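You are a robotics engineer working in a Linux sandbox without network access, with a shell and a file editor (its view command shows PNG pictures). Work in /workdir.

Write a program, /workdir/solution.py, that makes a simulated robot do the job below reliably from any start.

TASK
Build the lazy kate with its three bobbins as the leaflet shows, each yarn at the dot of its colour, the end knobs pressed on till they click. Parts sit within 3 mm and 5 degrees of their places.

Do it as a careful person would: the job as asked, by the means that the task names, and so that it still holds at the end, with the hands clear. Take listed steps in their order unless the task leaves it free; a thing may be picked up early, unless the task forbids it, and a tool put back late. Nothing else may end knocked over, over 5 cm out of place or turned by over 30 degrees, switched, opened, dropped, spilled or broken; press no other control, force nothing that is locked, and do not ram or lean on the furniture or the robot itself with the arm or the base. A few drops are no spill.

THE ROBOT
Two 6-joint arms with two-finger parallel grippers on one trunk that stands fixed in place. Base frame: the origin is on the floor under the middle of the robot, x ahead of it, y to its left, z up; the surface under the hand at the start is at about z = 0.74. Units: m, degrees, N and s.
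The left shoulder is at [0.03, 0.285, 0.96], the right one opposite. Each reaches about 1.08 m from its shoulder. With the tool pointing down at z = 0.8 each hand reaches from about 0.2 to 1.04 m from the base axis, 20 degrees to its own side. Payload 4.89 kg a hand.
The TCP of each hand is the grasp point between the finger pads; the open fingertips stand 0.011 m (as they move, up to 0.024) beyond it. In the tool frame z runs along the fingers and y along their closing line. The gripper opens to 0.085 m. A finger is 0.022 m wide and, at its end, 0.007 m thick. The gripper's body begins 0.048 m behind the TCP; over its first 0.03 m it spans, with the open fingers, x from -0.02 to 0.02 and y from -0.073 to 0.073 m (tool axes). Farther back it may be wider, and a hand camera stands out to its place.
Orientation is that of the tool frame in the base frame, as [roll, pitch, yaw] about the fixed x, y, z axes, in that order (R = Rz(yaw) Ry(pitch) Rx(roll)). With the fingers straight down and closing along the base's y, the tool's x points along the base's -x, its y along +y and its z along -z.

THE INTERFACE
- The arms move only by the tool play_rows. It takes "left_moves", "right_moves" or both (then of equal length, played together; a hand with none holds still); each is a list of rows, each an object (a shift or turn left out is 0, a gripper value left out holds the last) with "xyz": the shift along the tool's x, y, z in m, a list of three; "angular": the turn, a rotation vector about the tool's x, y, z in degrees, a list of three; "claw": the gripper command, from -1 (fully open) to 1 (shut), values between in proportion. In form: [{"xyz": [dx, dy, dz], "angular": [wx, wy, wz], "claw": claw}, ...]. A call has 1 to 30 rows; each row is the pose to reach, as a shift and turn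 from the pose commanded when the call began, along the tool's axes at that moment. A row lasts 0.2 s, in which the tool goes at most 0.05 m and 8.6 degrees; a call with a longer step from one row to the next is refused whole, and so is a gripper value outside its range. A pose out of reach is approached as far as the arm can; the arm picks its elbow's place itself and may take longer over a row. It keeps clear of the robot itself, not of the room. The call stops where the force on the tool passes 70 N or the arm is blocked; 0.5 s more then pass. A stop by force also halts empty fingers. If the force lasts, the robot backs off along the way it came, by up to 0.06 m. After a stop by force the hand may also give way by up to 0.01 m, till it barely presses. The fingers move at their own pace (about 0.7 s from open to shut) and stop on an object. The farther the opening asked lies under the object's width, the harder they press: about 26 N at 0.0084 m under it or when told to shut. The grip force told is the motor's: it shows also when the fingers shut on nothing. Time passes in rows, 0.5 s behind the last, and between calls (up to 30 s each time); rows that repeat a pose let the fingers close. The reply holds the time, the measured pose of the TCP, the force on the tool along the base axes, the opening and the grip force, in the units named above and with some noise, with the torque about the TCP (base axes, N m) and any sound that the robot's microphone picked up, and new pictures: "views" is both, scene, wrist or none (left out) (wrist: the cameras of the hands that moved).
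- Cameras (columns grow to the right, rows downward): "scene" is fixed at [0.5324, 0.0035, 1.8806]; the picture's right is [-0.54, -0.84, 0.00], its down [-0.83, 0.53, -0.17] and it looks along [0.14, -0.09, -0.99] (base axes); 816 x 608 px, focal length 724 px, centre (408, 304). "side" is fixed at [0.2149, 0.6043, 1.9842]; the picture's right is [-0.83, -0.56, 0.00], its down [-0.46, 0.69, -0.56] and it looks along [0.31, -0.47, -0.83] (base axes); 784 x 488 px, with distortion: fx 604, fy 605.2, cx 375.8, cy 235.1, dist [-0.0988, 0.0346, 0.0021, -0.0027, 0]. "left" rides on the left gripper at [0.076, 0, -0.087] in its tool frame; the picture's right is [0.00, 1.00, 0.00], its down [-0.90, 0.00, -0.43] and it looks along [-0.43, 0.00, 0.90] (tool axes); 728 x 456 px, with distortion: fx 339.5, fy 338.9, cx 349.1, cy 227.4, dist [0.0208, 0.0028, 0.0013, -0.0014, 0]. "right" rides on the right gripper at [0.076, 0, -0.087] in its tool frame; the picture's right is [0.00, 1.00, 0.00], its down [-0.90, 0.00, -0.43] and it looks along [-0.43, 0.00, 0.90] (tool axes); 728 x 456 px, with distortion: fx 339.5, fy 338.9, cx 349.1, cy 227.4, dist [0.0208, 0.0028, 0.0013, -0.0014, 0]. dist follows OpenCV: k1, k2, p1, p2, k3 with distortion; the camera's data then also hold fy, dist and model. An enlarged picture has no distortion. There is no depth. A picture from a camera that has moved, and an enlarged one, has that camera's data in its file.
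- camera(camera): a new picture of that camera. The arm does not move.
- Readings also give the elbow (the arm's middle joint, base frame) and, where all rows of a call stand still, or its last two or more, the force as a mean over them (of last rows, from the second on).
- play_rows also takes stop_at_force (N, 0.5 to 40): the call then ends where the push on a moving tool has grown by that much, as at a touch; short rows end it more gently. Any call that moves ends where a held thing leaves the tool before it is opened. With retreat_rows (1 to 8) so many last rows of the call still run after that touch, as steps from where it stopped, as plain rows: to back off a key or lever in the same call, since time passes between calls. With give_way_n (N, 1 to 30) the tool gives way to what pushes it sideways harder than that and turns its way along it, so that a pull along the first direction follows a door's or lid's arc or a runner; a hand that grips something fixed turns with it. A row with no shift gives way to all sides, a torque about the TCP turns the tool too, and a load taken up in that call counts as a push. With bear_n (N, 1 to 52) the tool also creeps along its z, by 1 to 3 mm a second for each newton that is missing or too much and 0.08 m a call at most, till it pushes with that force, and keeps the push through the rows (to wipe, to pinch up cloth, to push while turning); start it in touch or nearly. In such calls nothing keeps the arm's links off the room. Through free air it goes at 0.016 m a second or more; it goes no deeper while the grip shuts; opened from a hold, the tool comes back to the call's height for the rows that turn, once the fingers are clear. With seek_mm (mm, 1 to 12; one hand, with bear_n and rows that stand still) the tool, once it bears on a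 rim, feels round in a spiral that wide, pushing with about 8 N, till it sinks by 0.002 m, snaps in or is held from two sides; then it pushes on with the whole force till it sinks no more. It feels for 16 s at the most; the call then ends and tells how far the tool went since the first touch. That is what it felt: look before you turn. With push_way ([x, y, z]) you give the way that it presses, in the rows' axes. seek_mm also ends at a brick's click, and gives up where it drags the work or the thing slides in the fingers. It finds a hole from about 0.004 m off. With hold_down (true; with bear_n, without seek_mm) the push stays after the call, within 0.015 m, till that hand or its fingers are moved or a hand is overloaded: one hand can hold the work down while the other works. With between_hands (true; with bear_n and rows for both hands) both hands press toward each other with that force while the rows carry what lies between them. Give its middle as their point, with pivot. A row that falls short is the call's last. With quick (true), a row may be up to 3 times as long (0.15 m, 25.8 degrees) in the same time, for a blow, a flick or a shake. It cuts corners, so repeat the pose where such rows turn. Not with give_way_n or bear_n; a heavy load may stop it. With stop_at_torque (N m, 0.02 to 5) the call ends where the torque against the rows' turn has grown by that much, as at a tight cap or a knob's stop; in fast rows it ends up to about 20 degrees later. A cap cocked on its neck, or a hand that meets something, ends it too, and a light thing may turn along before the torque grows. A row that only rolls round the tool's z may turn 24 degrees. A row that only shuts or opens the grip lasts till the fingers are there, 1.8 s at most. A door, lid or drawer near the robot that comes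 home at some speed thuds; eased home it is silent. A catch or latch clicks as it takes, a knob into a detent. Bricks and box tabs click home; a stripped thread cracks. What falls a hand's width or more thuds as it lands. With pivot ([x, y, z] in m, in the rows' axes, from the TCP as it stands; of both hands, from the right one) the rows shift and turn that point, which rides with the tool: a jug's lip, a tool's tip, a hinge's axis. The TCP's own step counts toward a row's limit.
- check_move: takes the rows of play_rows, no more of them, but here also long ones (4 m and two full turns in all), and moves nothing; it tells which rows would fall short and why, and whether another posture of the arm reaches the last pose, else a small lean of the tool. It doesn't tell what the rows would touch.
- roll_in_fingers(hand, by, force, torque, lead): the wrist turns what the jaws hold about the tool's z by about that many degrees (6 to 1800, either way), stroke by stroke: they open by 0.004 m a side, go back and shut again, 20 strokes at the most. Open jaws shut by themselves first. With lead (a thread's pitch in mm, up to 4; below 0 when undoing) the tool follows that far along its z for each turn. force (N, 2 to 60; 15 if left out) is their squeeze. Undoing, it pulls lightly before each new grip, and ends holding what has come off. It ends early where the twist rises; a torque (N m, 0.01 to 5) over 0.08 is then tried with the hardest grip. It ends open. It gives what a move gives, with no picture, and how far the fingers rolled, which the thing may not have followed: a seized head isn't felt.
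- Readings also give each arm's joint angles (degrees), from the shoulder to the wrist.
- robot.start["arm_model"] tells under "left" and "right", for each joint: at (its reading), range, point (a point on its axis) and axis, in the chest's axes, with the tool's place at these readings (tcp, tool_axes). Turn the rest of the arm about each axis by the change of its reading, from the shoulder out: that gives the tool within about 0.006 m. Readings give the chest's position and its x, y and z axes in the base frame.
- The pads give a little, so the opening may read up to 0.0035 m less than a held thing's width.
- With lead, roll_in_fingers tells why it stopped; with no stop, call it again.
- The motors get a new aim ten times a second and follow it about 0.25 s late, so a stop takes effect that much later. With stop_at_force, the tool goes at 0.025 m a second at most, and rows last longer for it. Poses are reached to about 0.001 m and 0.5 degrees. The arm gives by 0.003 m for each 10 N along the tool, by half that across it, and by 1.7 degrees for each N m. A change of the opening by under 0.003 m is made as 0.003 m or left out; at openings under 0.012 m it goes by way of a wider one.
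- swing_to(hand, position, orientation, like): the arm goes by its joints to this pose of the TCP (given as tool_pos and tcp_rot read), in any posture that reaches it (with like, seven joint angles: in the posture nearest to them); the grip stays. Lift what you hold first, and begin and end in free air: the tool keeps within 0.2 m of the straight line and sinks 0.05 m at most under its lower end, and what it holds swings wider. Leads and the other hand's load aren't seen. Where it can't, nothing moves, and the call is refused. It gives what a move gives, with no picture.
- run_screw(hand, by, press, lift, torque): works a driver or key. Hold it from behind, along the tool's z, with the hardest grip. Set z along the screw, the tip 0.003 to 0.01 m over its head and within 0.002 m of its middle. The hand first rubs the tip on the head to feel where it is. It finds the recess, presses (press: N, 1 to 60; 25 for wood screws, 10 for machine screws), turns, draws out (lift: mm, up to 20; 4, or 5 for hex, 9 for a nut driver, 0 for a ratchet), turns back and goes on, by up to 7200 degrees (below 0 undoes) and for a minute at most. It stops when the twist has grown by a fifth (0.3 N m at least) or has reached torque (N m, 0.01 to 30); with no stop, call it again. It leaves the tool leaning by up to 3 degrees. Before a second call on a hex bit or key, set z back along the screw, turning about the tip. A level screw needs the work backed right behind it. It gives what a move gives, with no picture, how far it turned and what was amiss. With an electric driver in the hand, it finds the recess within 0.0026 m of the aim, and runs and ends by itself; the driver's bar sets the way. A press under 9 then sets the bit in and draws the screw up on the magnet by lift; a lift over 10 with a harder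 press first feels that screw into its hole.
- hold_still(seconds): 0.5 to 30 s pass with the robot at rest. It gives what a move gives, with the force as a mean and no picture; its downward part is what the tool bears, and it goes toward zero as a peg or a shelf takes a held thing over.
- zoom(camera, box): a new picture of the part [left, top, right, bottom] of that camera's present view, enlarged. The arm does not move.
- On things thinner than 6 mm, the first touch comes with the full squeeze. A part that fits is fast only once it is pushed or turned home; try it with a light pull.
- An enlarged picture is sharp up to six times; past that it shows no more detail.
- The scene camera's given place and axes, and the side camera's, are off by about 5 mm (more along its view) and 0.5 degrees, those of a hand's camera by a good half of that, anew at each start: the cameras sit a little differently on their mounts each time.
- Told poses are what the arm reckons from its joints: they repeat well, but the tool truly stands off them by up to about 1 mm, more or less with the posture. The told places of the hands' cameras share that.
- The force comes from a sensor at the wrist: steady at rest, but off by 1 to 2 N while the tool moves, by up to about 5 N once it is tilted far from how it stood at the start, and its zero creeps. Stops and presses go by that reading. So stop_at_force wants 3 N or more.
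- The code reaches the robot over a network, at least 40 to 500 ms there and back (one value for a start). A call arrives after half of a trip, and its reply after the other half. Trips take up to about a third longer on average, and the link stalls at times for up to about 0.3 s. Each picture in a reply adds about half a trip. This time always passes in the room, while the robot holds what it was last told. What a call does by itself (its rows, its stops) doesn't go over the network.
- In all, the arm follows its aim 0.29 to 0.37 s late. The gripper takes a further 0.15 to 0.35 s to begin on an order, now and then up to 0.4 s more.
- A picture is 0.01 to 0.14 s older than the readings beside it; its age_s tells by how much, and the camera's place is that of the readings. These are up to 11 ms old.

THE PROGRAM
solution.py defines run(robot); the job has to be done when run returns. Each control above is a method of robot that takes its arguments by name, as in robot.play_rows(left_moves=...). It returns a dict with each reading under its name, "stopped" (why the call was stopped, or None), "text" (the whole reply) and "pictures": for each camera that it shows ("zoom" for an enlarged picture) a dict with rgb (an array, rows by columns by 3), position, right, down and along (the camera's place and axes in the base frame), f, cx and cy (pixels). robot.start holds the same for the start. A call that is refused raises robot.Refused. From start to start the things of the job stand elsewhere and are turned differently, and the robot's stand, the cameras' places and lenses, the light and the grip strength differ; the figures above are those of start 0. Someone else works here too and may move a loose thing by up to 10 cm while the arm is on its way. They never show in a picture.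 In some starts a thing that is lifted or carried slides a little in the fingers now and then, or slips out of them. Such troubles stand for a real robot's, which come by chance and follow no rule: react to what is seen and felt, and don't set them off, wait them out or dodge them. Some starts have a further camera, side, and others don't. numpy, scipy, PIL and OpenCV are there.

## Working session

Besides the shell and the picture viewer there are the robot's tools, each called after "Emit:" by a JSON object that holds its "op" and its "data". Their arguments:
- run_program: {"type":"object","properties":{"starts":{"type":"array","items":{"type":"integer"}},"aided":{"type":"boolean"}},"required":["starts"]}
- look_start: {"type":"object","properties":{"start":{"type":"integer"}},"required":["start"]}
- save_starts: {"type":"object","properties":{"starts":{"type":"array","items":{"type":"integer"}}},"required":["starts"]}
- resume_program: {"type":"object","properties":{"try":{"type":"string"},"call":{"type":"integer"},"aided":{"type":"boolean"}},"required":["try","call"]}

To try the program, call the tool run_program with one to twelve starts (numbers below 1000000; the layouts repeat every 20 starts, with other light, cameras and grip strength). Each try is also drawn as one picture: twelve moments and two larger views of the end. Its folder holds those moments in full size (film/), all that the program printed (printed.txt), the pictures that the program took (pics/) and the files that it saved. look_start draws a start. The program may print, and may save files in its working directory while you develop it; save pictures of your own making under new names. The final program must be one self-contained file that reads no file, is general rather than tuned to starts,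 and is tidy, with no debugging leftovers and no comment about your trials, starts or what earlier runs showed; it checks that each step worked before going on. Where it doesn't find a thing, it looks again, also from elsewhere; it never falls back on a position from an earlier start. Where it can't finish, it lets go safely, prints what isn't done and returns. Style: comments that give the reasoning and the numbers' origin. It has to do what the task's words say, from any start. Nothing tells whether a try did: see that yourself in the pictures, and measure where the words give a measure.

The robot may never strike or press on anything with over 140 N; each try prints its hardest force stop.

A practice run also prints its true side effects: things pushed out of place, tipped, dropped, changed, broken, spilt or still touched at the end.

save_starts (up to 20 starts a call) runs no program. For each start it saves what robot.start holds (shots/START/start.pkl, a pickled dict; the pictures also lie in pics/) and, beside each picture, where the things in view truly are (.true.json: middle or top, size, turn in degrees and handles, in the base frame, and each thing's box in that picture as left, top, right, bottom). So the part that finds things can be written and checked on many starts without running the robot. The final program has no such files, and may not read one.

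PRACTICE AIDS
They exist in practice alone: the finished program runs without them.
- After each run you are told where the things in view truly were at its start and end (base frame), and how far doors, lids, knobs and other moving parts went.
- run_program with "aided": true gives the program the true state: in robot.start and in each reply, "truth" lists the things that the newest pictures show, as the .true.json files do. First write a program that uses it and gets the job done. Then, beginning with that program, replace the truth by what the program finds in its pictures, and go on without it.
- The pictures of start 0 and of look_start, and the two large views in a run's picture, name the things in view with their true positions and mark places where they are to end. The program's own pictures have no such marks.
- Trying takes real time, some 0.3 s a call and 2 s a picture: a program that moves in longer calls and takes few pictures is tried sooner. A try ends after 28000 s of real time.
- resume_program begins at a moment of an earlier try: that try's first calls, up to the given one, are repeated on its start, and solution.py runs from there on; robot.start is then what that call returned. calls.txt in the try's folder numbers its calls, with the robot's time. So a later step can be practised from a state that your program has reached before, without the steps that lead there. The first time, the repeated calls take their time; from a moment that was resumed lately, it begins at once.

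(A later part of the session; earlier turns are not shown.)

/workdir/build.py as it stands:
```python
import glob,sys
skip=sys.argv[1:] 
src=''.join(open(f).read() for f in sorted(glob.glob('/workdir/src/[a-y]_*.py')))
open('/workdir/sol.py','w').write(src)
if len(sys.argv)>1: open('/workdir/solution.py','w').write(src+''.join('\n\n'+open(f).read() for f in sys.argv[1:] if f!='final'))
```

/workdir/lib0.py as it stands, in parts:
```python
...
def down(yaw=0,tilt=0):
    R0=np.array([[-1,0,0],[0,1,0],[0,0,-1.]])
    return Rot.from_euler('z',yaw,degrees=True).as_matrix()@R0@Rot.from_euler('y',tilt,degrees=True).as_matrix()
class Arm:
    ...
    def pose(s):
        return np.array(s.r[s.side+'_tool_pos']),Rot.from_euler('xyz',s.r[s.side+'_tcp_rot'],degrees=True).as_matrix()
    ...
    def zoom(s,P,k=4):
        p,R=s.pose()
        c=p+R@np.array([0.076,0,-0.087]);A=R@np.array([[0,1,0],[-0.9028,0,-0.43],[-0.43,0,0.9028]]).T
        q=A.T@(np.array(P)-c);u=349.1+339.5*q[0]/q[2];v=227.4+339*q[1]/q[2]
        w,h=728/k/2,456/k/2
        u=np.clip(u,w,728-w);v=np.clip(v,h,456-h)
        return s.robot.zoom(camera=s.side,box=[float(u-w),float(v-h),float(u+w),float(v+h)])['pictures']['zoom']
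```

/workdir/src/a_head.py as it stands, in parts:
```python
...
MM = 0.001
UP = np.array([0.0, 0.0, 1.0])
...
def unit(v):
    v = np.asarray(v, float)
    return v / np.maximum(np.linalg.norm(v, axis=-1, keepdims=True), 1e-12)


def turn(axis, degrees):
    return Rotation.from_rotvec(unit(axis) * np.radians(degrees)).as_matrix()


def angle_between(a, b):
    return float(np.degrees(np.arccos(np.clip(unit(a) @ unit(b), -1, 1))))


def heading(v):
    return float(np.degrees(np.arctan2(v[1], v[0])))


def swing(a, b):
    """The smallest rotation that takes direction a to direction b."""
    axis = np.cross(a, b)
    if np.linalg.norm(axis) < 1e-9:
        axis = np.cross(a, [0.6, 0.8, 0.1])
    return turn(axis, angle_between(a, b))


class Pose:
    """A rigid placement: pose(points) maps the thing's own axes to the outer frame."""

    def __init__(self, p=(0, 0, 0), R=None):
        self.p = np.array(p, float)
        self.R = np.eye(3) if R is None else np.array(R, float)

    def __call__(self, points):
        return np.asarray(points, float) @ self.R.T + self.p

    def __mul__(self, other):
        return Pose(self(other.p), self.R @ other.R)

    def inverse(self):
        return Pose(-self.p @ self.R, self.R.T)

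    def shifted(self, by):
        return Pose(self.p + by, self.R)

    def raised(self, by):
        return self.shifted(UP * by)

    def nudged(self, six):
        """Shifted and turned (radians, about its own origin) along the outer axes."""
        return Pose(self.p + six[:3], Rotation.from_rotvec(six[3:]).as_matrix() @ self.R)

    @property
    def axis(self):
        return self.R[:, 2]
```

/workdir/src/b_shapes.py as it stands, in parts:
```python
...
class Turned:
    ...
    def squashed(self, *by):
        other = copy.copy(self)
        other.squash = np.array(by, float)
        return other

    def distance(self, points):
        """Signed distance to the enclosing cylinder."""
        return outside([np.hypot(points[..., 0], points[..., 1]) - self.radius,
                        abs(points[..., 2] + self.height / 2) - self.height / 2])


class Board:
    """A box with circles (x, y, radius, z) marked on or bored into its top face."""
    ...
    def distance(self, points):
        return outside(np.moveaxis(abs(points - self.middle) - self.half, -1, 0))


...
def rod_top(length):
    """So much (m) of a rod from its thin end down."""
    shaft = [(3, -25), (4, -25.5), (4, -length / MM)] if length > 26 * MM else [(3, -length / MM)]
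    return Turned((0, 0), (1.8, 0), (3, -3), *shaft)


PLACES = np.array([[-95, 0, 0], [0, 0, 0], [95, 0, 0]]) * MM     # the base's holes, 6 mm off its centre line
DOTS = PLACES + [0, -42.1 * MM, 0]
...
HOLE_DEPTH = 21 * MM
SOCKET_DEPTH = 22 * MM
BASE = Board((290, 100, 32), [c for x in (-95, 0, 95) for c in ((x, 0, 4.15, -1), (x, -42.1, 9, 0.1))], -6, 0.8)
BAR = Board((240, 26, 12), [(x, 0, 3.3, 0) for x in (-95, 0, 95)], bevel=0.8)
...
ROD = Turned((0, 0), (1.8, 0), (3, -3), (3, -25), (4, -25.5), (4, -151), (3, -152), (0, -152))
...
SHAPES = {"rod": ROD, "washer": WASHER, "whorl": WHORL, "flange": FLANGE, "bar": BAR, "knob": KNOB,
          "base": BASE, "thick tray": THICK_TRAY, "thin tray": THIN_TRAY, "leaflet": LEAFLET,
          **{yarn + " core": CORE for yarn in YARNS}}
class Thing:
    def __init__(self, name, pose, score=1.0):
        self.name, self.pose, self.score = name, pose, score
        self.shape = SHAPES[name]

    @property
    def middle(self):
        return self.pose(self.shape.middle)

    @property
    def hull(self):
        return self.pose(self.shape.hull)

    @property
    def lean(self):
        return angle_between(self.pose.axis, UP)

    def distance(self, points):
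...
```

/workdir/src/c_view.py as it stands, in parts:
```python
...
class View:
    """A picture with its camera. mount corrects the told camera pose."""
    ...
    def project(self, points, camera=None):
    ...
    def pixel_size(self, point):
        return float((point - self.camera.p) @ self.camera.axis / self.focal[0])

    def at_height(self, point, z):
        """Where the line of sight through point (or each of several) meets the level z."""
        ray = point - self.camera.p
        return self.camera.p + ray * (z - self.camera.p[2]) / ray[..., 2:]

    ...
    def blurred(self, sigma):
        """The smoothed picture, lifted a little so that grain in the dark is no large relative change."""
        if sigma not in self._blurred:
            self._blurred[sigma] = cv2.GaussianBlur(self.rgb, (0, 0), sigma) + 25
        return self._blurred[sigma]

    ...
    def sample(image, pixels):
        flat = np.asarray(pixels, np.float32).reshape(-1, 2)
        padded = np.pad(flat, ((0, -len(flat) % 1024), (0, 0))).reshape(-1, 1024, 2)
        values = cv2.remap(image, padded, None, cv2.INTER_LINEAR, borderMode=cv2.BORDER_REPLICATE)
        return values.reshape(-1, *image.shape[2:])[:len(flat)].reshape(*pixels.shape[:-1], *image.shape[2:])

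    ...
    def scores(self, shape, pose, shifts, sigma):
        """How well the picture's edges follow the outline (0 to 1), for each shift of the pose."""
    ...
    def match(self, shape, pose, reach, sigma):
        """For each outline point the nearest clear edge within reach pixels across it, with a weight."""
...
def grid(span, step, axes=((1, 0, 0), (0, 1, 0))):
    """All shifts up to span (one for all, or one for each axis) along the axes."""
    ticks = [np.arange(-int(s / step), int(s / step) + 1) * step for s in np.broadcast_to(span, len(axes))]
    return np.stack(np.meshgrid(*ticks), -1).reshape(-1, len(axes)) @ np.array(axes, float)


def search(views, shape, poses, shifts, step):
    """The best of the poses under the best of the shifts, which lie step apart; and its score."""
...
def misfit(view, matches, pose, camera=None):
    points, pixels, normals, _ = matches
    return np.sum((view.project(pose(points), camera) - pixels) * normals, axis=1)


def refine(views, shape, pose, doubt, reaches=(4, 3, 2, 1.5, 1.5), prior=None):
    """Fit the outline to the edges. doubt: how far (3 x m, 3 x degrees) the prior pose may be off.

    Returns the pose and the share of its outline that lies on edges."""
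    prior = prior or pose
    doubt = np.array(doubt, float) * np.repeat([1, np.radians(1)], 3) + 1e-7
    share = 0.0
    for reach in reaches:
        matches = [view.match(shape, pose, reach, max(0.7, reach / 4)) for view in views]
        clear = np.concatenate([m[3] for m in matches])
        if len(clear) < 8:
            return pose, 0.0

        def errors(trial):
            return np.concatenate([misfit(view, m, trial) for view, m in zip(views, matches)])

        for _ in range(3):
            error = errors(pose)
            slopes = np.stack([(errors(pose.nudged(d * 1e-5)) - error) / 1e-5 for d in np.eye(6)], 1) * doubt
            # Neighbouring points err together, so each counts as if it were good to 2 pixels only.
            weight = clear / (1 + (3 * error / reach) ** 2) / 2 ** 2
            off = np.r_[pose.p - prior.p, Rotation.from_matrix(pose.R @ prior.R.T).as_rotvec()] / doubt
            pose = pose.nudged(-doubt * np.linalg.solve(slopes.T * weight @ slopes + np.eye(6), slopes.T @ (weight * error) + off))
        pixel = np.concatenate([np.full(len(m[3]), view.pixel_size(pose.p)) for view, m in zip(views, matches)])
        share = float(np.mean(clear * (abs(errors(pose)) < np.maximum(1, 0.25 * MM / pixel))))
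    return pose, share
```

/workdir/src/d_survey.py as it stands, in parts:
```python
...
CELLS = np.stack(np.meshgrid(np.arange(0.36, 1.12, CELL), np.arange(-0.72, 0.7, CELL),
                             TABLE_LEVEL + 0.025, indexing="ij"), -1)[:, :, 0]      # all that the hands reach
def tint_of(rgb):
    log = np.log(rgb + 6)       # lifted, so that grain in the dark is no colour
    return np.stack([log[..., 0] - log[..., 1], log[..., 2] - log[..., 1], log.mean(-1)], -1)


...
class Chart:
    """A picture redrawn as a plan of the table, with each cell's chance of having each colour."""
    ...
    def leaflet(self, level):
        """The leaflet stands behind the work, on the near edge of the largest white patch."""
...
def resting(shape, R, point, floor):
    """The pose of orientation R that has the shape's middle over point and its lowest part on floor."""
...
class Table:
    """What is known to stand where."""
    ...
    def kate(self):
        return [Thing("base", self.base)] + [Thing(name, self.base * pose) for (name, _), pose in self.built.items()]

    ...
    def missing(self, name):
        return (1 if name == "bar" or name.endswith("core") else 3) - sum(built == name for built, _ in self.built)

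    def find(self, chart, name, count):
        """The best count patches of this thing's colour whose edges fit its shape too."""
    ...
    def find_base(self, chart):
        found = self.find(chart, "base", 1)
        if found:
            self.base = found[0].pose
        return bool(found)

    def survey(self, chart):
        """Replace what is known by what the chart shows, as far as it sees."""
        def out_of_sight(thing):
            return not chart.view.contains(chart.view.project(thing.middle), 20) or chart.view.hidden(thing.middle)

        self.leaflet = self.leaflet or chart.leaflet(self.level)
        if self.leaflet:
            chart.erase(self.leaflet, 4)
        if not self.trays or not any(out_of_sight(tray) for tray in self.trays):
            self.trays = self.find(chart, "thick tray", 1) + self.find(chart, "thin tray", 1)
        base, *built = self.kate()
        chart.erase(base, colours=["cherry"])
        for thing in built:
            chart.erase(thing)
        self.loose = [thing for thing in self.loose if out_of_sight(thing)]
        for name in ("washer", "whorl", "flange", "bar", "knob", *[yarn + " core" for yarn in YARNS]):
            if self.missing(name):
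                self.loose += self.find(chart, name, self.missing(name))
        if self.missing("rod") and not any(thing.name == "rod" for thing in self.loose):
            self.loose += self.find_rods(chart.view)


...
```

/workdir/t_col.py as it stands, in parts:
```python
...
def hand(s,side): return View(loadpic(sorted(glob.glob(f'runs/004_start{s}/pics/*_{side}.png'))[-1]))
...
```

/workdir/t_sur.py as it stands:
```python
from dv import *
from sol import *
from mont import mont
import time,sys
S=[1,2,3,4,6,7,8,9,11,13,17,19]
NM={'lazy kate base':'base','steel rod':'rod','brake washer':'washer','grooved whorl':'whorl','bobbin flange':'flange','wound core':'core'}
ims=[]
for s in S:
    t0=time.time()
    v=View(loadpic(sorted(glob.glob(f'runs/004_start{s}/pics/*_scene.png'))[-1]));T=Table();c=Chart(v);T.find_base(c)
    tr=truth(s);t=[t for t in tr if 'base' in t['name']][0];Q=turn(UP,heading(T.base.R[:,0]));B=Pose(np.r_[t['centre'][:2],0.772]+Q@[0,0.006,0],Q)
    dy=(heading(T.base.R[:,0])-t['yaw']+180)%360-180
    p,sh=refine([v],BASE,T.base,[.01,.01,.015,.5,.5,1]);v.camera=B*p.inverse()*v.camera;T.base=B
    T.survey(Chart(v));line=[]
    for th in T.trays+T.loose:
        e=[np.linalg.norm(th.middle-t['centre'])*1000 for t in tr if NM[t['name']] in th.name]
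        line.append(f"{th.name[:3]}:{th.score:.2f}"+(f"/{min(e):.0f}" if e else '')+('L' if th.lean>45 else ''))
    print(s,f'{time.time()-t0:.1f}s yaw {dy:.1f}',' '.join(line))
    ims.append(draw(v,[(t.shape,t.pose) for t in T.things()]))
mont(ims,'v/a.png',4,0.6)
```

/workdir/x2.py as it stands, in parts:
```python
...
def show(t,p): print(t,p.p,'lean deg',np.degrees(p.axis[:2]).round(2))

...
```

```bash
cd /workdir && python - <<'E'
import re
s=open('src/a_head.py').read()
s=s.replace('''    @property
    def axis(self):''','''    def offset_to(self, other):
        """The six numbers that nudge this pose into the other."""
        return np.r_[other.p - self.p, Rotation.from_matrix(other.R @ self.R.T).as_rotvec()]

    @property
    def axis(self):''')
open('src/a_head.py','w').write(s)
s=open('src/c_view.py').read()
s=s.replace("off = np.r_[pose.p - prior.p, Rotation.from_matrix(pose.R @ prior.R.T).as_rotvec()] / doubt","off = prior.offset_to(pose) / doubt")
open('src/c_view.py','w').write(s)
E
cat > src/e_hand.py <<'E'


# ------------------------------------------------------------------ moving

FULL_OPEN = 85 * MM
CAMERA_AT = np.array([76, 0, -87]) * MM     # the hand camera in the tool frame
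FAST = 45 * MM                              # a row's length in free air; 50 mm are allowed
STRETCH = 0.9                               # from the first joint's axis to the wrist, nearly straight (arm_model)


class Setback(Exception):
    """A step went otherwise than planned. The job then looks round and tries again."""


def pointing_down(yaw, lean=0):
    """At yaw 0 the fingers close along y and the camera is on the robot's side. A lean above 0 lifts that side."""
    return turn(UP, yaw) @ turn([0, 1, 0], lean) @ np.diag([-1.0, 1.0, -1.0])


def camera_on(point, R, distance, off):
    """The tool pose of orientation R whose camera sees point from distance, off degrees from the tool's z."""
    ray = np.array([-np.sin(np.radians(off)), 0, np.cos(np.radians(off))])
    return Pose(point - R @ (CAMERA_AT + distance * ray), R)


def tip_reach(opening):
    """How far the fingertips stand beyond the TCP: they ride on 57 mm links, 11 mm out when open, 24 when shut."""
    return 0.024 - 0.057 + np.sqrt(0.057 ** 2 - (opening / 2 - 0.006) ** 2)


@functools.lru_cache(maxsize=None)
def gripper(millimetres):
    """The gripper at this opening, as boxes (the camera's first) and as points on them, in the tool frame.

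    The spans (mm) are the task's figures, filled in from pictures of the hand."""
    gap, tip = millimetres / 2, tip_reach(millimetres * MM) / MM
    spans = [((62, 100), (-14, 14), (-118, -80)), ((-56, -31), (-18, 18), (-124, -80)),
             ((-42, 42), (-42, 42), (-300, -95)), ((-20, 20), (-73, 73), (-100, -48))]
    for side in (-1, 1):
        spans += [((-11, 11), (side * gap, side * (gap + 7.5)), (tip - 38, tip)),
                  ((-9, 9), (side * (gap + 7.5), side * (gap + 15)), (tip - 42, tip - 6)),
                  ((-18, 18), (side * gap, side * (gap + 38)), (tip - 65, tip - 41))]
    boxes, points = [], []
    for span in np.sort(spans):
        size = np.ptp(span, axis=1)
        boxes.append((Board(size), Pose(np.r_[span[:2].mean(axis=1), span[2, 1]] * MM)))
        lattice = np.array(list(itertools.product(*[np.linspace(*ends, min(8, 2 + int(s / 6))) for ends, s in zip(span, size)])))
        points.append(lattice[np.any(np.isclose(lattice[..., None], span), axis=(1, 2))] * MM)
    return boxes, np.concatenate(points)


def clearance(tool, opening, things):
    """The least gap between the gripper and those things that reach up to it."""
    boxes, points = gripper(round(opening / MM))
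    points = tool(points)
    things = [thing for thing in things if thing.hull[:, 2].max() > points[:, 2].min()]
    if not things:
        return 1.0
    hulls = tool.inverse()(np.concatenate([thing.hull for thing in things]))
    return min([thing.distance(points).min() for thing in things] + [box.distance(hulls - at.p).min() for box, at in boxes])


class Hand:
    def __init__(self, robot, side):
        self.robot, self.side = robot, side
        self.outward = 1 if side == "left" else -1
        self.read(robot.start)
        self.aim = self.pose        # the commanded pose, from which rows are reckoned
        self.lens = View(robot.start["pictures"][side])
        self.eye = self.pose.inverse() * self.lens.told
        self.mount = Pose()
        self.load = None            # the held Thing, placed in the tool frame

    def read(self, reply):
        self.reply = reply
        self.pose = Pose(reply[self.side + "_tool_pos"],
                         Rotation.from_euler("xyz", reply[self.side + "_tcp_rot"], degrees=True).as_matrix())
        self.opening = reply[self.side + "_width"]

    def rows_to(self, targets, step):
        """Poses that lead from the aim through the targets, 8 degrees and a step (one, or one a target) apart at most."""
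        poses, last = [], self.aim
        for target, step in zip(targets, np.broadcast_to(step, len(targets))):
            six = last.offset_to(target)
            count = int(np.ceil(max(np.linalg.norm(six[:3]) / step, np.degrees(np.linalg.norm(six[3:])) / 8, 1e-6)))
            poses += [last.nudged(six * k / count) for k in range(1, count + 1)]
            last = target
        return poses

    def row(self, pose):
        relative = self.aim.inverse() * pose
        return {"xyz": relative.p.tolist(), "angular": Rotation.from_matrix(relative.R).as_rotvec(degrees=True).tolist()}

    def move(self, *targets, step=FAST, opening=None, **feel):
        """Go through the targets, and come to rest. With options to feel its way by, the move may end early."""
        poses = self.rows_to(targets, step)
        poses += poses[-1:] * (not feel)
        for first in range(0, len(poses), 30):
            part = poses[first:first + 30]
            rows = [self.row(pose) for pose in part]
            if opening is not None:
                rows[0]["claw"] = float(np.clip(1 - 2 * opening / FULL_OPEN, -1, 1))
            self.read(self.robot.play_rows(**{self.side + "_moves": rows}, **feel))
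            self.aim = part[-1]
            if self.reply["stopped"]:
                break
        # The arm's own aim shifts unseen where it stops or falls short, so ours is drawn toward the readings.
        error = self.aim.offset_to(self.pose)
        astray = self.reply["stopped"] or np.linalg.norm(error[:3]) > 5 * MM or np.linalg.norm(error[3:]) > np.radians(2)
        self.aim = self.pose if astray else self.aim.nudged(0.4 * error)
        if self.load and not self.grips(self.load.shape):
            lost, self.load = self.load, None
            raise Setback(f"the {lost.name} has left the fingers")
        if astray and not feel:
            raise Setback(f"the {self.side} arm did not arrive: {self.reply['stopped']}")

    def grips(self, shape):
        """Whether the opening fits the shape; pads and rubber give by a few millimetres."""
        return -2.5 * MM < shape.width - self.opening < min(6 * MM, 0.2 * shape.width)

    def heard_click(self):
        return any(line.startswith("heard") and ("snap" in line or "click" in line) for line in self.reply["text"].splitlines())

    def line_up(self, target, point, within):
        """Steer out what joint friction leaves between a point of the tool and its place in target.

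        The tool sinks 2 mm with each correction, so that no joint has to reverse for the way down."""
        for _ in range(4):
            error = (self.pose * Pose(point)).offset_to(target * Pose(point)) * [1, 1, 0, 1, 1, 1]
            if np.linalg.norm(error[:2]) < within and abs(error[5]) < within / 0.1:
                break
            self.move((self.aim * Pose(point)).nudged(0.7 * error).raised(-2 * MM) * Pose(-point))

    def within_reach(self, pose):
        """The pose, drawn in level toward the shoulder if the arm would have to stretch for it."""
        wrist = pose([0, 0, -0.242]) - [0.06, 0.42 * self.outward, 0.96]
        excess = np.hypot(*wrist[:2]) - np.sqrt(STRETCH ** 2 - wrist[2] ** 2)
        return pose.shifted(-unit(wrist * [1, 1, 0]) * max(excess, 0))

    def reaches(self, *poses):
        if any(np.linalg.norm(self.within_reach(pose).p - pose.p) > 30 * MM for pose in poses):
            return False
        return "fall short" not in self.robot.check_move(**{self.side + "_moves": [self.row(pose) for pose in poses]})["text"]

    def upright(self, yaw=0):
        """The tool's orientation, about yaw, in which the load stands upright."""
        R = pointing_down(yaw)
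        return swing(R @ self.load.pose.axis, UP) @ R

    def foot(self):
        """The middle of the load's lower end, in the tool frame."""
        return self.load.pose(-self.load.shape.height * UP)

    def over(self, point, R):
        """The tool pose of orientation R that has the load's lower end at point."""
        return Pose(point - R @ self.foot(), R)

    def carried(self):
        return Thing(self.load.name, self.pose * self.load.pose)

    def look(self, points=None, margin=0):
        """A picture: the whole view, or the part round these points, at most six times enlarged."""
        if points is None:
            picture = self.robot.camera(camera=self.side)["pictures"][self.side]
        else:
            camera = self.pose * self.eye * self.mount
            ways = np.vstack([camera.R.T[:2], -camera.R.T[:2]])
            pixels = self.lens.project(np.reshape(points, (-1, 1, 3)) + margin * ways, camera).reshape(-1, 2)
            pixels = np.clip(pixels, 0, self.lens.size)
            half = self.lens.size * np.clip(np.max(np.ptp(pixels, axis=0) / self.lens.size), 1 / 6, 0.98) / 2
            middle = np.clip((pixels.min(0) + pixels.max(0)) / 2, half, self.lens.size - half)
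            picture = self.robot.zoom(camera=self.side, box=np.r_[middle - half, middle + half].tolist())["pictures"]["zoom"]
        view = View(picture, self.mount)
        view.blockers = [(box, self.pose * at) for box, at in gripper(round(self.opening / MM))[0][1:]]
        return view
E
grep -n "LOG" src/*.py; cat runs/006_start0/pics/123_zoom.json
```

```text
src/z_log.py:2:def LOG(h,target,options):
{"position": [0.6667, 0.0424, 1.0432], "right": [0.0373, 0.9993, -0.0102], "down": [0.8971, -0.029, 0.4407], "along": [0.4401, -0.0256, -0.8976], "f": 794.1, "cx": 359.6, "cy": 73.5, "age_s": 0.052}
```

```bash
cd /workdir && python - <<'E'
s=open('src/b_shapes.py').read()
s=s.replace('''        self.name, self.pose, self.score = name, pose, score
        self.shape = SHAPES[name]

    @property
    def middle(self):
        return self.pose(self.shape.middle)

    @property
    def hull(self):
        return self.pose(self.shape.hull)

    @property
    def lean(self):
        return angle_between(self.pose.axis, UP)
''','''        self.name, self.pose, self.score = name, pose, score
        self.kind = name.split()[-1]
        self.shape = SHAPES[name]
        self.middle = pose(self.shape.middle)
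        self.hull = pose(self.shape.hull)
        self.lies = angle_between(pose.axis, UP) > 60
''')
open('src/b_shapes.py','w').write(s)
s=open('src/c_view.py').read()
s+='''

def agreement(views, shape, pose):
    """The score of the outline as it stands, on a scale (0.25 mm, or the picture's own) that is alike for all fits."""
    return float(np.mean([view.scores(shape, pose, np.zeros((1, 3)), round(max(0.8, 0.25 * MM / view.pixel_size(pose.p)), 1))
                          for view in views]))


def fit(views, shape, poses, shifts, step, doubt):
    """Search, then refine. Returns the pose and its agreement with the pictures."""
    pose, _ = search(views, shape, poses, shifts, step)
    reach = max(3, 1.2 * step / min(view.pixel_size(pose.p) for view in views))
    pose, _ = refine(views, shape, pose, doubt, np.geomspace(reach, 1.5, 5).round(1))
    return pose, agreement(views, shape, pose)
'''
open('src/c_view.py','w').write(s)
s=open('src/e_hand.py').read()
s=s.replace('''[0][1:]]
        return view''','''[0][1:]]
        if self.load and not at_load:
            view.blockers.append((self.load.shape, self.carried().pose))
        return view''').replace("def look(self, points=None, margin=0):","def look(self, points=None, margin=0, at_load=False):")
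open('src/e_hand.py','w').write(s)
s=open('src/d_survey.py').read()
s=s.replace('''        found = self.find(chart, "base", 1)
        if found:
            self.base = found[0].pose
        return bool(found)
''','''        """Take the chart's word for the base where that is unknown or no longer fits its known place."""
        step = chart.view.pixel_size(CELLS[150, 280])

        def score(pose):
            return search([chart.view], BASE, [pose], grid(4 * MM, step), step)[1]

        for found in self.find(chart, "base", 1):
            if self.base is None:
                self.base = found.pose
            elif np.linalg.norm(found.middle - self.base(BASE.middle)) > 8 * MM and score(found.pose) > score(self.base):
                R = found.pose.R @ turn(UP, 0 if found.pose.R[:, 0] @ self.base.R[:, 0] > 0 else 180)
                self.base = resting(BASE, R, found.middle, self.level)

    def free_spots(self, near):
        """Points between the trays and the base, where there is surely table, the nearest first."""
        corners = np.concatenate([thing.hull[:, :2] for thing in self.trays + self.kate()[:1]])
        outline = cv2.convexHull(corners.astype(np.float32))
        spots = [spot for spot in CELLS[::8, ::8].reshape(-1, 3) if cv2.pointPolygonTest(outline, tuple(spot[:2]), True) > 35 * MM]
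        return sorted(spots, key=lambda spot: np.linalg.norm(spot[:2] - near))
''')
s=s.replace('''        if not self.trays or not any(out_of_sight(tray) for tray in self.trays):
            self.trays = self.find(chart, "thick tray", 1) + self.find(chart, "thin tray", 1)
''','''        for name in ("thick tray", "thin tray"):
            if not any(tray.name == name and out_of_sight(tray) for tray in self.trays):
                self.trays = [tray for tray in self.trays if tray.name != name] + self.find(chart, name, 1)
''')
open('src/d_survey.py','w').write(s)
E
cat > src/f_job.py <<'E'


# ----------------------------------------------------------------- the job

# The leaflet's steps in their order, with how high each layer's top ends over the base. The bar
# rests on the rods' shoulders, 3 mm clear of the flanges.
TOPS = {kind: top * MM for kind, top in
        dict(rod=131, washer=9, whorl=23, core=93, flange=103, bar=118, knob=137).items()}
BITES = {"rod": 61 * MM, "core": 25 * MM, "knob": 15 * MM}     # how far the fingertips reach down a tall part
SAFE_HEIGHT = 0.19          # over the table: the finished kate is 169 mm high
SPARE = 12 * MM             # by so much the fingers open wider than a part
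SEEN = 0.2                  # the agreement from which a thing counts as seen
ATTEMPTS = 6


def parking(hand):
    """Drawn back beside the trunk, out of the other arm's way and of the scene camera's view."""
    return Pose([0.33, 0.55 * hand.outward, 1.12], pointing_down(0))


def grasps(thing):
    """The ways to take a thing: (cost, tool pose). Leaning and turning cost a little."""
    shape = thing.shape

    def tool(tips, R):
        return Pose(tips - R[:, 2] * tip_reach(shape.width), R)

    if thing.lies:
        # Leaning 45 degrees toward its top, the hand can stand it up. From above it can only move it.
        yaw = heading(thing.pose.axis)
        for cost, half, lean, below_top in ((0, 0, 45, min(22 * MM, shape.height / 2)),
                                            *[(6 + abs(lean) / 10, half, lean, shape.height / 2) for half in (0, 180) for lean in (0, -20, 20)]):
            R = pointing_down(yaw + half, lean)
            room = shape.radius - 1.5 * MM - 11 * MM * abs(np.sin(np.radians(lean)))
            if abs(heading(-R[:, 0])) <= 110:
                yield cost, tool(thing.pose(-below_top * UP) + R[:, 2] * min(14 * MM, room / -R[2, 2]), R)
        return
    along = (heading(thing.pose.R[:, 0]) + 90) % 180 - 90
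    for yaw, lean in itertools.product([along] if shape is BAR else range(-90, 91, 10), (0, -15, 15, -30, 30)):
        # The lower corner of the 22 mm wide fingers stays 2 mm over what the thing stands on.
        bite = min(BITES.get(thing.kind, 1), shape.height - 2 * MM - 11 * MM * abs(np.sin(np.radians(lean))))
        if bite > 4 * MM:
            yield abs(yaw) / 60 + abs(lean) / 5, tool(thing.pose(-bite * UP), swing(UP, thing.pose.axis) @ pointing_down(yaw, lean))


def opening_for(thing):
    return min(thing.shape.width + SPARE, FULL_OPEN)


class Job:
    def __init__(self, robot):
        self.robot = robot
        self.left, self.right = self.hands = [Hand(robot, "left"), Hand(robot, "right")]
        self.table = Table()
        self.scene_mount = Pose()
        self.yarns = []         # the dots' colours, place by place
        self.clicked = set()

    # Getting about

    def travel(self, hand, *targets, opening=None):
        """Straight up, across over everything, and down through the targets."""
        for other in self.hands:
            if other is not hand and np.linalg.norm(other.pose.p - parking(other).p) > 30 * MM:
                self.park(other)
        self.fly(hand, *targets, opening=opening)

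    def fly(self, hand, *targets, opening=None):
        ends = hand.aim, targets[0]
        height = self.safe_level(hand)
        while True:
            over = [hand.within_reach(end.raised(max(0, height - end.p[2]))) for end in ends]
            way = [over[0].nudged(k * over[0].offset_to(over[1])) for k in np.linspace(0.1, 0.9, 9)]
            if height > 1.1 or not self.table.leaflet or all(clearance(tool, FULL_OPEN, [self.table.leaflet]) > 20 * MM for tool in way):
                break
            height += 30 * MM
        legs = [via for via, end in zip(over, ends) if via.p[2] > end.p[2] + 3 * MM]
        if hand.aim.p[2] < height - 40 * MM:        # ease off the surface, or out of a socket
            hand.move(hand.aim.raised(24 * MM), *legs, *targets, step=[12 * MM] + [FAST] * (len(legs) + len(targets)), opening=opening)
        else:
            hand.move(*legs, *targets, opening=opening)

    def safe_level(self, hand):
        """The TCP's height at which the fingers and their load, however turned, pass over everything."""
        return self.table.level + SAFE_HEIGHT + (np.linalg.norm(hand.load.hull, axis=1).max() if hand.load else tip_reach(0))

    def park(self, hand):
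        if np.linalg.norm(hand.pose.p - parking(hand).p) > 30 * MM:
            self.fly(hand, parking(hand))

    def holder(self):
        return next((hand for hand in self.hands if hand.load), None)

    # Finding the base and the parts

    def scene(self):
        for hand in self.hands:
            self.park(hand)
        return View(self.robot.camera(camera="scene")["pictures"]["scene"], self.scene_mount)

    def hand_charts(self):
        """Wide views from the hands, for what the scene camera does not show."""
        for hand, x, y in itertools.product(self.hands, (0.62, 0.8), (0.4, 0.1)):
            self.travel(hand, hand.within_reach(Pose([x, y * hand.outward, self.table.level + 0.34], pointing_down(0))))
            yield Chart(hand.look())

    def prepare(self):
        """Measure the base and, on it, how each camera truly sits. Then list the parts."""
        self.table = table = Table()
        for chart in itertools.chain([Chart(self.scene())], self.hand_charts()):
            table.leaflet = table.leaflet or chart.leaflet(table.level)
            table.find_base(chart)
            if table.base:
                break
        else:
            raise Setback("the base is not to be seen")
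        views = self.calibrate(self.right) + self.calibrate(self.left)
        table.level = table.base.p[2] - BASE.height

        # Of the three dots, blue has the most blue against red, and yellow the least blue against green.
        tints = np.median([tint_of(view.sample(view.blurred(1.5), view.project(table.base(DOTS)))) for view in views], axis=0)
        blue, yellow = np.argmax(tints[:, 1] - tints[:, 0]), np.argmin(tints[:, 1])
        if blue == yellow or np.ptp(tints[:, 1]) < 0.5:
            raise Setback("the dots' colours are unclear")
        self.yarns = ["blue" if place == blue else "yellow" if place == yellow else "red" for place in range(3)]

        view = self.scene()
        seen, score = fit([view], BASE, [table.base], grid(24 * MM, 2 * MM), 2 * MM, [10 * MM, 10 * MM, 15 * MM, 0.5, 0.5, 1])
        if score > SEEN:
            view.camera = table.base * seen.inverse() * view.camera
            self.scene_mount = view.told.inverse() * view.camera
        table.leaflet = None
        table.survey(Chart(view))

    def calibrate(self, hand):
        """Five views of the base, from different sides and angles, fix both its pose and the camera's mount."""
        base, views, matches = self.table.base, [], []
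        for yaw, lean, distance, off in ((0, 0, 0.34, 17), (-70, 0, 0.28, 17), (0, 20, 0.28, 10), (70, 0, 0.28, 17), (0, -20, 0.28, 22)):
            self.travel(hand, camera_on(base.p, pointing_down(yaw, lean), distance, off), opening=FULL_OPEN)
            view = hand.look(base.p, 0.11 if views else 0.15)
            turns = [0] if views else [by + half for by in (-3, -1.5, 0, 1.5, 3) for half in (0, 180)]
            poses = [resting(BASE, turn(UP, by) @ base.R, base(BASE.middle), base.p[2] - BASE.height) for by in turns]
            seen, score = fit([view], BASE, poses, grid((10 if views else 24) * MM, 1.5 * MM), 1.5 * MM, [5 * MM] * 3 + [0.5, 0.5, 1])
            if score < SEEN:
                raise Setback("the base is not where it was")
            if not views:
                base = Pose(seen.p, turn(UP, heading(seen.R[:, 0])))
            views.append(view)
            matches.append(view.match(BASE, seen, 1.5, 0.7))

        def unpack(x):
            return Pose().nudged(x[:6]), base.nudged(np.r_[x[6:9], 0, 0, x[9]])

        def errors(x):
            mount, pose = unpack(x)
            return np.concatenate([misfit(view, m, pose, view.told * mount) * np.sqrt(m[3]) for view, m in zip(views, matches)])

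        best = least_squares(errors, np.zeros(10), loss="soft_l1", f_scale=0.2, x_scale=1e-3)
        if np.median(abs(best.fun)) > 0.8:      # pixels; views that agree leave about 0.3
            raise Setback("the views of the base disagree")
        hand.mount, self.table.base = unpack(best.x)
        return views

    def sight_base(self, hand, points, margin):
        """Correct the base's place from a picture of the part round these points."""
        base = self.table.base
        poses = [base.nudged(np.radians([0, 0, 0, 0, 0, by])) for by in (0, -2, 2)]
        base, score = fit([hand.look(points, margin)], BASE, poses, grid(12 * MM, 1.2 * MM), 1.2 * MM, [3 * MM, 3 * MM, 0, 0, 0, 2])
        if score < SEEN:
            raise Setback("the base is not where it was")
        self.table.base = base

    def look_round(self, attempt):
        """After a setback nothing is taken to be where it was."""
        hand, table = self.holder(), self.table
        if hand:        # a load stays over the table, so its own camera has to do
            R = hand.upright((0, 40, -40)[attempt % 3]) if hand.load.pose.axis[2] < -0.5 else hand.aim.R
            self.travel(hand, hand.within_reach(Pose(table.base([0, 0, 0.33]) + [0.03, 0, 0], R)))
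            table.find_base(Chart(hand.look()))
            self.sight_base(hand, table.base.p, 0.15)
            return
        for chart in itertools.chain([Chart(self.scene())], self.hand_charts() if attempt > 2 else []):
            table.find_base(chart)
            table.survey(chart)

    def locate(self, views, thing, span):
        """A loose thing's pose from close views. Which level it rests on is tried out too."""
        shape, doubt = thing.shape, [2 * MM, 2 * MM, MM, 1, 1, 3]
        floors = self.table.floors(thing.middle, 25 * MM)

        def guesses(turns, floors):
            for R, floor in itertools.product(turns, floors):
                height = resting(shape, R, thing.middle, floor)(shape.middle)[2]
                yield resting(shape, R, views[0].at_height(thing.middle, height), floor)

        if thing.kind == "rod" and not thing.lies:
            shape, poses = rod_top(ROD.height - SOCKET_DEPTH), [thing.pose]
        elif thing.lies or shape is BAR:
            poses = guesses([turn(UP, by) @ thing.pose.R for by in np.arange(-8, 8.1, 1 if shape is BAR else 4)], floors)
        else:
            poses = guesses([np.eye(3)], floors)
        pose, score = fit(views, shape, poses, grid(span, MM), MM, doubt)
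        if thing.kind in ("washer", "whorl", "flange") and (len(floors) > 1 or score < 1.5 * SEEN):
            # A disc at a tray's edge may hang over it.
            turns = [turn(turn(UP, way)[0], by) for way in range(0, 360, 30) for by in (10, 20, 30)]
            leaning = fit(views, shape, guesses(turns, [min(floors)]), grid(span, 1.5 * MM), 1.5 * MM, [3 * MM] * 3 + [8, 8, 0])
            if leaning[1] > 1.15 * score:
                pose, score = leaning
        if score < SEEN:
            raise Setback(f"the {thing.name} is not where it was")
        if angle_between(pose.axis, UP) < 4:
            pose = Pose(pose.p, swing(pose.axis, UP) @ pose.R)
        return Thing(thing.name, pose, thing.score)

    # Taking and putting down

    def plan(self, hand, thing):
        """The cheapest grasp in reach that keeps clear of the other things, with its cost and its gap; or None."""
        others = [other for other in self.table.things() if other is not thing and other.distance(thing.middle) < 0.3]
        rated, ample = [], 7 * MM
        for cost, tool in sorted(grasps(thing), key=lambda grasp: grasp[0]):
            cost += np.linalg.norm(hand.within_reach(tool).p - tool.p) / (10 * MM)
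            gap = clearance(tool, opening_for(thing), others)
            rated.append((cost + max(0, ample - gap) / MM + 20 * (gap < MM), cost, gap, tool))
            if rated[-1][0] == cost and hand.reaches(tool):
                rated = [option for option in rated if option[0] <= cost]
                break
        for _, cost, gap, tool in sorted(rated, key=lambda option: option[0])[:12]:
            if hand.reaches(tool):
                return tool, cost, gap
        return None

    def pick(self, name):
        """Go to the likeliest such part, measure it from high up and again from just above, and grip it."""
        table = self.table
        listed = sorted([thing for thing in table.loose if thing.name == name], key=lambda thing: -thing.score)
        if not listed:
            raise Setback(f"no {name} is to be seen")
        thing = listed[0]
        table.loose.remove(thing)
        hands = sorted(self.hands, key=lambda hand: hand.outward * (table.base.p[1] - thing.middle[1]))
        hand = next((hand for hand in hands if self.plan(hand, thing)), hands[0])

        def approach():
            planned = self.plan(hand, thing)
            if planned is None:
                raise Setback(f"the {name} is out of reach")
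            grasp, _, gap = planned
            tips = gripper(round(opening_for(thing) / MM))[1]
            hover = grasp.raised(thing.hull[:, 2].max() + 12 * MM - grasp(tips)[:, 2].min())
            return grasp, gap, hover, hand.within_reach(hover.raised(max(0.11, self.safe_level(hand) - hover.p[2])))

        def hover_over(hover, high):
            if clearance(hover, opening_for(thing), table.things()) < 2 * MM:
                raise Setback(f"there is no room for the hand over the {name}")
            hand.move(*[high] * int(np.linalg.norm(hand.aim.offset_to(hover)[3:]) > np.radians(5)), hover)

        grasp, gap, hover, high = approach()
        self.travel(hand, high, opening=opening_for(thing))
        views = [hand.look(thing.hull, 20 * MM)]
        thing = self.locate(views, thing, 14 * MM)
        grasp, gap, hover, high = approach()
        hover_over(hover, high)
        views.append(hand.look(thing.hull, 8 * MM))
        thing = self.locate(views, thing, 4 * MM)
        grasp, gap, hover, high = approach()
        if gap < 0.8 * MM:
            raise Setback(f"there is no room for the fingers at the {name}")
        if np.linalg.norm(hand.aim.offset_to(hover) * [1, 1, 0, 0.1, 0.1, 0.1]) > 1.5 * MM:
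            hover_over(hover, high)
        hand.move(grasp, step=5 * MM, stop_at_force=8)
        if hand.pose.p[2] > grasp.p[2] + 3 * MM:
            raise Setback(f"the fingers met something on their way to the {name}")
        hand.move(hand.aim, opening=0)
        if not hand.grips(thing.shape):
            hand.move(hand.aim, opening=opening_for(thing))
            raise Setback(f"the fingers did not close on the {name}")

        # The flat pads centre the part and square it to their closing line.
        taken = hand.pose.inverse() * thing.pose
        axis = unit(taken.axis * [1, 0, 1])
        R = np.column_stack([np.cross([0, 1, 0], axis), [0, 1, 0], axis])
        hand.load = Thing(name, Pose(taken(thing.shape.middle) * [1, 0, 1] - R @ thing.shape.middle, R))
        return hand

    def release(self, hand):
        """Open, and rise clear."""
        opening, hand.load = opening_for(hand.load), None
        high = hand.within_reach(hand.aim.raised(max(50 * MM, self.safe_level(hand) - hand.aim.p[2])))
        hand.move(hand.aim, hand.aim.raised(24 * MM), high, step=[FAST, 12 * MM, FAST], opening=opening)

    def put_down(self, hand):
        """Stand the load on a free spot; or, if the grip does not allow that, lay it where a better grip can be had."""
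        load, table = hand.load, self.table
        stands = angle_between(load.pose.axis, -UP) < 55
        turns = [hand.upright(yaw) if stands else turn(UP, yaw - heading(-hand.aim.R[:, 0])) @ hand.aim.R for yaw in (0, 45, -45, 90, -90)]
        size = np.linalg.norm(load.shape.half[:2 if stands else 3])
        for spot in table.free_spots([0.66, 0.3 * hand.outward]):
            floors = table.floors(spot, size + 5 * MM)
            others = [other for other in table.things() if other.hull[:, 2].max() > min(floors) + MM]
            if len(floors) > 1 or min(other.distance(np.r_[spot[:2], floors[0] + 5 * MM]) for other in others) < size + 20 * MM:
                continue
            for R in turns:
                thing = Thing(load.name, resting(load.shape, R @ load.pose.R, spot, floors[0]))
                tool = thing.pose * load.pose.inverse()
                if clearance(tool, opening_for(load), others) < 10 * MM or not hand.reaches(tool):
                    continue
                again = self.plan(hand, thing)
                if again and again[1] < 5 and again[2] > 6 * MM:
                    self.travel(hand, tool.raised(15 * MM))
                    hand.move(tool.raised(-8 * MM), step=2.5 * MM, stop_at_force=4)
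                    self.release(hand)
                    table.loose.append(thing)
                    return
        raise Setback(f"there is no room to put the {load.name} down")

    # Putting together

    def gauge(self, hand):
        """Measure how the load sits in the fingers, since it may have slid or tipped there."""
        held = hand.carried()
        shape = held.shape.squashed(1, hand.opening / held.shape.width, 1) if held.kind == "washer" else held.shape
        view = hand.look(held.hull, 12 * MM, at_load=True)
        axes, doubt = hand.pose.R.T, [1.5 * MM] * 3 + [1.5] * 3
        pose, score = fit([view], shape, [held.pose], grid(np.array([0.5, 1.5, 2.5]) * MM, 0.5 * MM, axes), 0.5 * MM, doubt)
        grip = hand.pose * Pose([0, 0, tip_reach(hand.opening) - min(BITES.get(held.kind, 0), 38 * MM) / 2])
        tick = 2 * MM / np.linalg.norm(held.hull - grip.p, axis=1).max()        # moves its far end by 2 mm
        tipped = [grip.nudged(np.r_[0, 0, 0, axes[1] * by]) * grip.inverse() * held.pose for by in grid(0.3, tick, [[1]])[:, 0]]
        slid = fit([view], shape, tipped, grid(np.array([8, 14]) * MM, 1.5 * MM, axes[::2]), 1.5 * MM, doubt)
        if slid[1] > 1.15 * score:
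            pose, score = slid
        if score < SEEN:
            raise Setback(f"the {held.name} is not seen clearly in the fingers")
        hand.load = Thing(held.name, hand.pose.inverse() * pose)

    def bare_length(self, place):
        """How much of the rod still shows."""
        return TOPS["rod"] - max([0] + [pose.p[2] for (name, at), pose in self.table.built.items()
                                        if name != "rod" and (at == place or name == "bar")])

    def sight_tip(self, hand, place, R, aside):
        """Hold the load 30 mm over a rod and so far aside that the camera sees the tip, and measure that."""
        tip = self.table.base * Pose(PLACES[place] + TOPS["rod"] * UP)
        self.travel(hand, hand.over(tip.p + aside + 30 * MM * UP, R))
        length = min(self.bare_length(place), 45 * MM)
        view = hand.look([tip.p, tip(-length * UP)], 14 * MM)
        tip, score = fit([view], rod_top(length), [tip], grid(5 * MM, 0.4 * MM), 0.4 * MM, [2 * MM, 2 * MM, 0.3 * MM, 0.5, 0.5, 0])
        if score < SEEN:
            raise Setback("a rod's tip is not where it should be")
        return tip.p

    def lower(self, hand, entry, depth, needed, within):
        """Feel the load down from the pose where it enters, by depth at the most. Fails short of needed."""
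        hand.move(entry.raised(22 * MM), entry.raised(12 * MM), step=[FAST, 10 * MM])
        hand.line_up(entry, hand.foot(), within)
        start = hand.aim.raised(entry.p[2] - hand.pose.p[2])
        hand.move(start.raised(2 * MM), start.raised(-min(6 * MM, depth)), start.raised(-depth),
                  step=[4 * MM, 1.6 * MM, 5 * MM if depth > 30 * MM else 2.5 * MM], stop_at_force=7)
        if entry.p[2] - hand.pose.p[2] < needed:
            raise Setback(f"the {hand.load.name} did not go in")

    def set_rod(self, hand, place):
        self.travel(hand, hand.over(self.table.base(PLACES[place] + 55 * MM * UP), hand.upright()))
        self.gauge(hand)
        self.sight_base(hand, self.table.base(PLACES[place]), 75 * MM)
        entry = hand.over(self.table.base(PLACES[place]), hand.upright())
        self.lower(hand, entry, HOLE_DEPTH + 3 * MM, HOLE_DEPTH - 4 * MM, 0.5 * MM)

    def set_bar(self, hand, place):
        def square_to(direction):
            yaw = (heading(direction) + 90) % 180 - 90
            R = hand.upright(yaw)
            return turn(UP, (yaw - heading(R @ hand.load.pose.R[:, 0]) + 90) % 180 - 90) @ R

        R = square_to(self.table.base.R[:, 0])
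        tips = {at: self.sight_tip(hand, at, R, R @ [-20 * MM, 35 * MM, 0] * [1, 1, 0]) for at in (0, 2, 1)}
        self.gauge(hand)
        entry = hand.over(np.mean(list(tips.values()), axis=0), square_to(tips[2] - tips[0]))
        depth = TOPS["rod"] - TOPS["bar"] + BAR.height
        self.lower(hand, entry, depth + 2 * MM, depth - 5 * MM, 0.4 * MM)

    def thread(self, hand, place):
        """Lead a part down its rod as far as the hand has room; from there it slides to its seat by itself."""
        tip = self.sight_tip(hand, place, hand.upright(), np.array([35 * MM, 0, 0]))
        self.gauge(hand)
        entry, depth = hand.over(tip, hand.upright()), self.bare_length(place) + MM
        while depth > 10 * MM and clearance(entry.raised(-depth), opening_for(hand.load), self.table.kate()) < 3 * MM:
            depth -= 2 * MM
        if hand.load.kind == "knob":        # it meets its catch 11 mm down
            self.lower(hand, entry, depth, 8 * MM, 0.35 * MM)
        else:
            self.lower(hand, entry, depth, min(depth - 3 * MM, 20 * MM), MM)

    def confirm(self, hand, name, place):
        """See that the part sits at its place and height, if need be from several sides."""
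        thing = Thing(name, self.table.base * Pose(PLACES[place] + TOPS[name.split()[-1]] * UP))
        shape = rod_top(TOPS["rod"]) if name == "rod" else thing.shape
        for yaw in (None, 0, 60, -60):
            if yaw is not None or name == "bar":
                self.travel(hand, Pose(thing.pose.p * [1, 1, 0] + (self.safe_level(hand) + 50 * MM) * UP, pointing_down(yaw or 0)))
            view = hand.look(thing.pose(shape.hull), 12 * MM)
            pose, score = fit([view], shape, [thing.pose], grid(np.array([1.6, 1.6, 4]) * MM, 0.8 * MM, np.eye(3)), 0.8 * MM, [MM, MM, 2 * MM, 1, 1, 1])
            if score > SEEN and np.all(abs(pose.p - thing.pose.p) < np.array([3, 3, 4.5]) * MM):
                return self.table.base.inverse() * thing.pose
        raise Setback(f"the {name} is not seen in its place")

    def add(self, name, place):
        hand = self.holder() or self.pick(name)
        for _ in range(2):      # a part that lay on its side is stood up, after being moved if need be
            if angle_between(hand.load.pose.axis, -UP) > 38:
                self.put_down(hand)
                hand = self.pick(name)
        {"rod": self.set_rod, "bar": self.set_bar}.get(name, self.thread)(hand, place)
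        self.release(hand)
        self.table.built[name, place] = self.confirm(hand, name, place)
        if not self.table.missing(name):
            self.table.loose = [thing for thing in self.table.loose if thing.name != name]

    def press(self, place):
        """The pads would slide along a knob before it clicks, so the shut fingertips push on its top."""
        hand = self.left
        tool = Pose(self.table.base(PLACES[place] + (TOPS["knob"] + tip_reach(0)) * UP), pointing_down(0))
        self.travel(hand, tool.raised(8 * MM), opening=0)
        # The arm gives 3 mm for each 10 N, so the rows have to lead well past the knob's top.
        hand.move(tool.raised(-18 * MM), step=1.5 * MM, stop_at_force=36)
        clicked = hand.heard_click()
        hand.move(tool.raised(25 * MM))
        if not clicked:
            raise Setback("a knob did not click")
        self.clicked.add(place)

    def persist(self, step, *arguments):
        for attempt in range(ATTEMPTS):
            try:
                if attempt and step != self.prepare:
                    self.look_round(attempt)
                return step(*arguments)
            except (Setback, self.robot.Refused) as setback:
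                print("Setback:", setback)
        raise Setback(f"{ATTEMPTS} attempts failed")

    def build(self):
        self.persist(self.prepare)
        for kind in TOPS:
            parts = [(f"{self.yarns[place]} core" if kind == "core" else kind, place) for place in ([1] if kind == "bar" else range(3))]
            # A lying part goes last, when the others have left room to stand it up.
            for name, place in sorted(parts, key=lambda part: any(thing.lies for thing in self.table.loose if thing.name == part[0])):
                self.persist(self.add, name, place)
                if kind == "knob":
                    self.persist(self.press, place)


def run(robot):
    job = Job(robot)
    try:
        job.build()
        print("The lazy kate is built.")
    except Setback as setback:
        print("Not done:", setback, sorted(job.table.built))
        if job.holder():
            job.put_down(job.holder())
    for hand in job.hands:
        job.park(hand)
E
cat > src/z_log.py <<'E'
import sys,time,traceback
np.set_printoptions(precision=4,suppress=True,linewidth=200)
_F=open('log.txt','w')
def LOG(*a): print(*a,file=_F,flush=True)
_move=Hand.move
def move(h,*t,**o):
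    try: return _move(h,*t,**o)
    finally:
        r=h.reply;extra=[l for l in r['text'].split('\n') if not l.startswith(('left','right','chest','time'))]
        LOG('  ',h.side[0],r['time'],sys._getframe(1).f_code.co_name,np.round(t[-1].p,4),'e',np.round((h.pose.p-t[-1].p)*1000,1),np.degrees(t[-1].offset_to(h.pose)[3:]).round(1),'F',r[h.side+'_force'],'w',h.opening,{k:v for k,v in o.items() if k!='step'} or '',[e[:160] for e in extra] or '')
Hand.move=move
_fit=fit
def fit(views,shape,poses,shifts,step,doubt):
    t0=time.process_time();poses=list(poses);p,s=_fit(views,shape,poses,shifts,step,doubt);g=poses[len(poses)//2]
    LOG('    fit',sys._getframe(1).f_code.co_name,f'{s:.2f}',p.p,'d',((p.p-g.p)*1000).round(1),'lean',np.degrees(p.axis[:2]).round(1),f'n{len(poses)} {time.process_time()-t0:.1f}s');return p,s
def _wrap(name,after=None):
    f=getattr(Job,name)
    def g(self,*a):
        if not after: LOG('==',name,[x for x in a if isinstance(x,(str,int))])
        try: r=f(self,*a)
        except Setback as e: LOG('!!',name,e);raise
        if after: LOG('   ',name,after(self,r,*a))
        return r
    setattr(Job,name,g)
def _things(s,*a): return ' | '.join(f"{t.name} {t.middle.round(3)} {t.score:.2f}{' L' if t.lies else ''}" for t in s.table.things())
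for n in('add','press','put_down'):_wrap(n)
_wrap('prepare',lambda s,r:(s.yarns,s.table.level,_things(s)));_wrap('look_round',lambda s,r,a:_things(s))
_wrap('calibrate',lambda s,r,h:(h.mount.p*1000,Rotation.from_matrix(h.mount.R).as_rotvec(degrees=True),s.table.base.p,heading(s.table.base.R[:,0])))
_wrap('plan',lambda s,r,h,t:r and (round(heading(-r[0].R[:,0])),round(angle_between(r[0].axis,-UP)),round(r[1],1),round(r[2]*1000,1)))
_wrap('gauge',lambda s,r,h:((h.load.pose.p*1000).round(1),np.degrees(h.load.pose.axis[:2]).round(1)))
_wrap('pick',lambda s,h,n:((h.load.pose.p*1000).round(1),np.degrees(h.load.pose.axis[:2]).round(1)))
_wrap('lower',lambda s,r,h,e,d,*a:('depth',round((e.p[2]-h.pose.p[2])*1000,1),'of',round(d*1000,1),'off',((e(h.foot())-h.pose(h.foot()))[:2]*1000).round(1)))
_run=run
def run(robot):
    try: _run(robot)
    except Exception: LOG(traceback.format_exc());raise
E
python build.py src/z_log.py && python -c "import sol" && python t_sur.py 2>&1 | tail -3
```

```text
    line.append(f"{th.name[:3]}:{th.score:.2f}"+(f"/{min(e):.0f}" if e else '')+('L' if th.lean>45 else ''))
                                                                                        ^^^^^^^
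AttributeError: 'Thing' object has no attribute 'lean'
```

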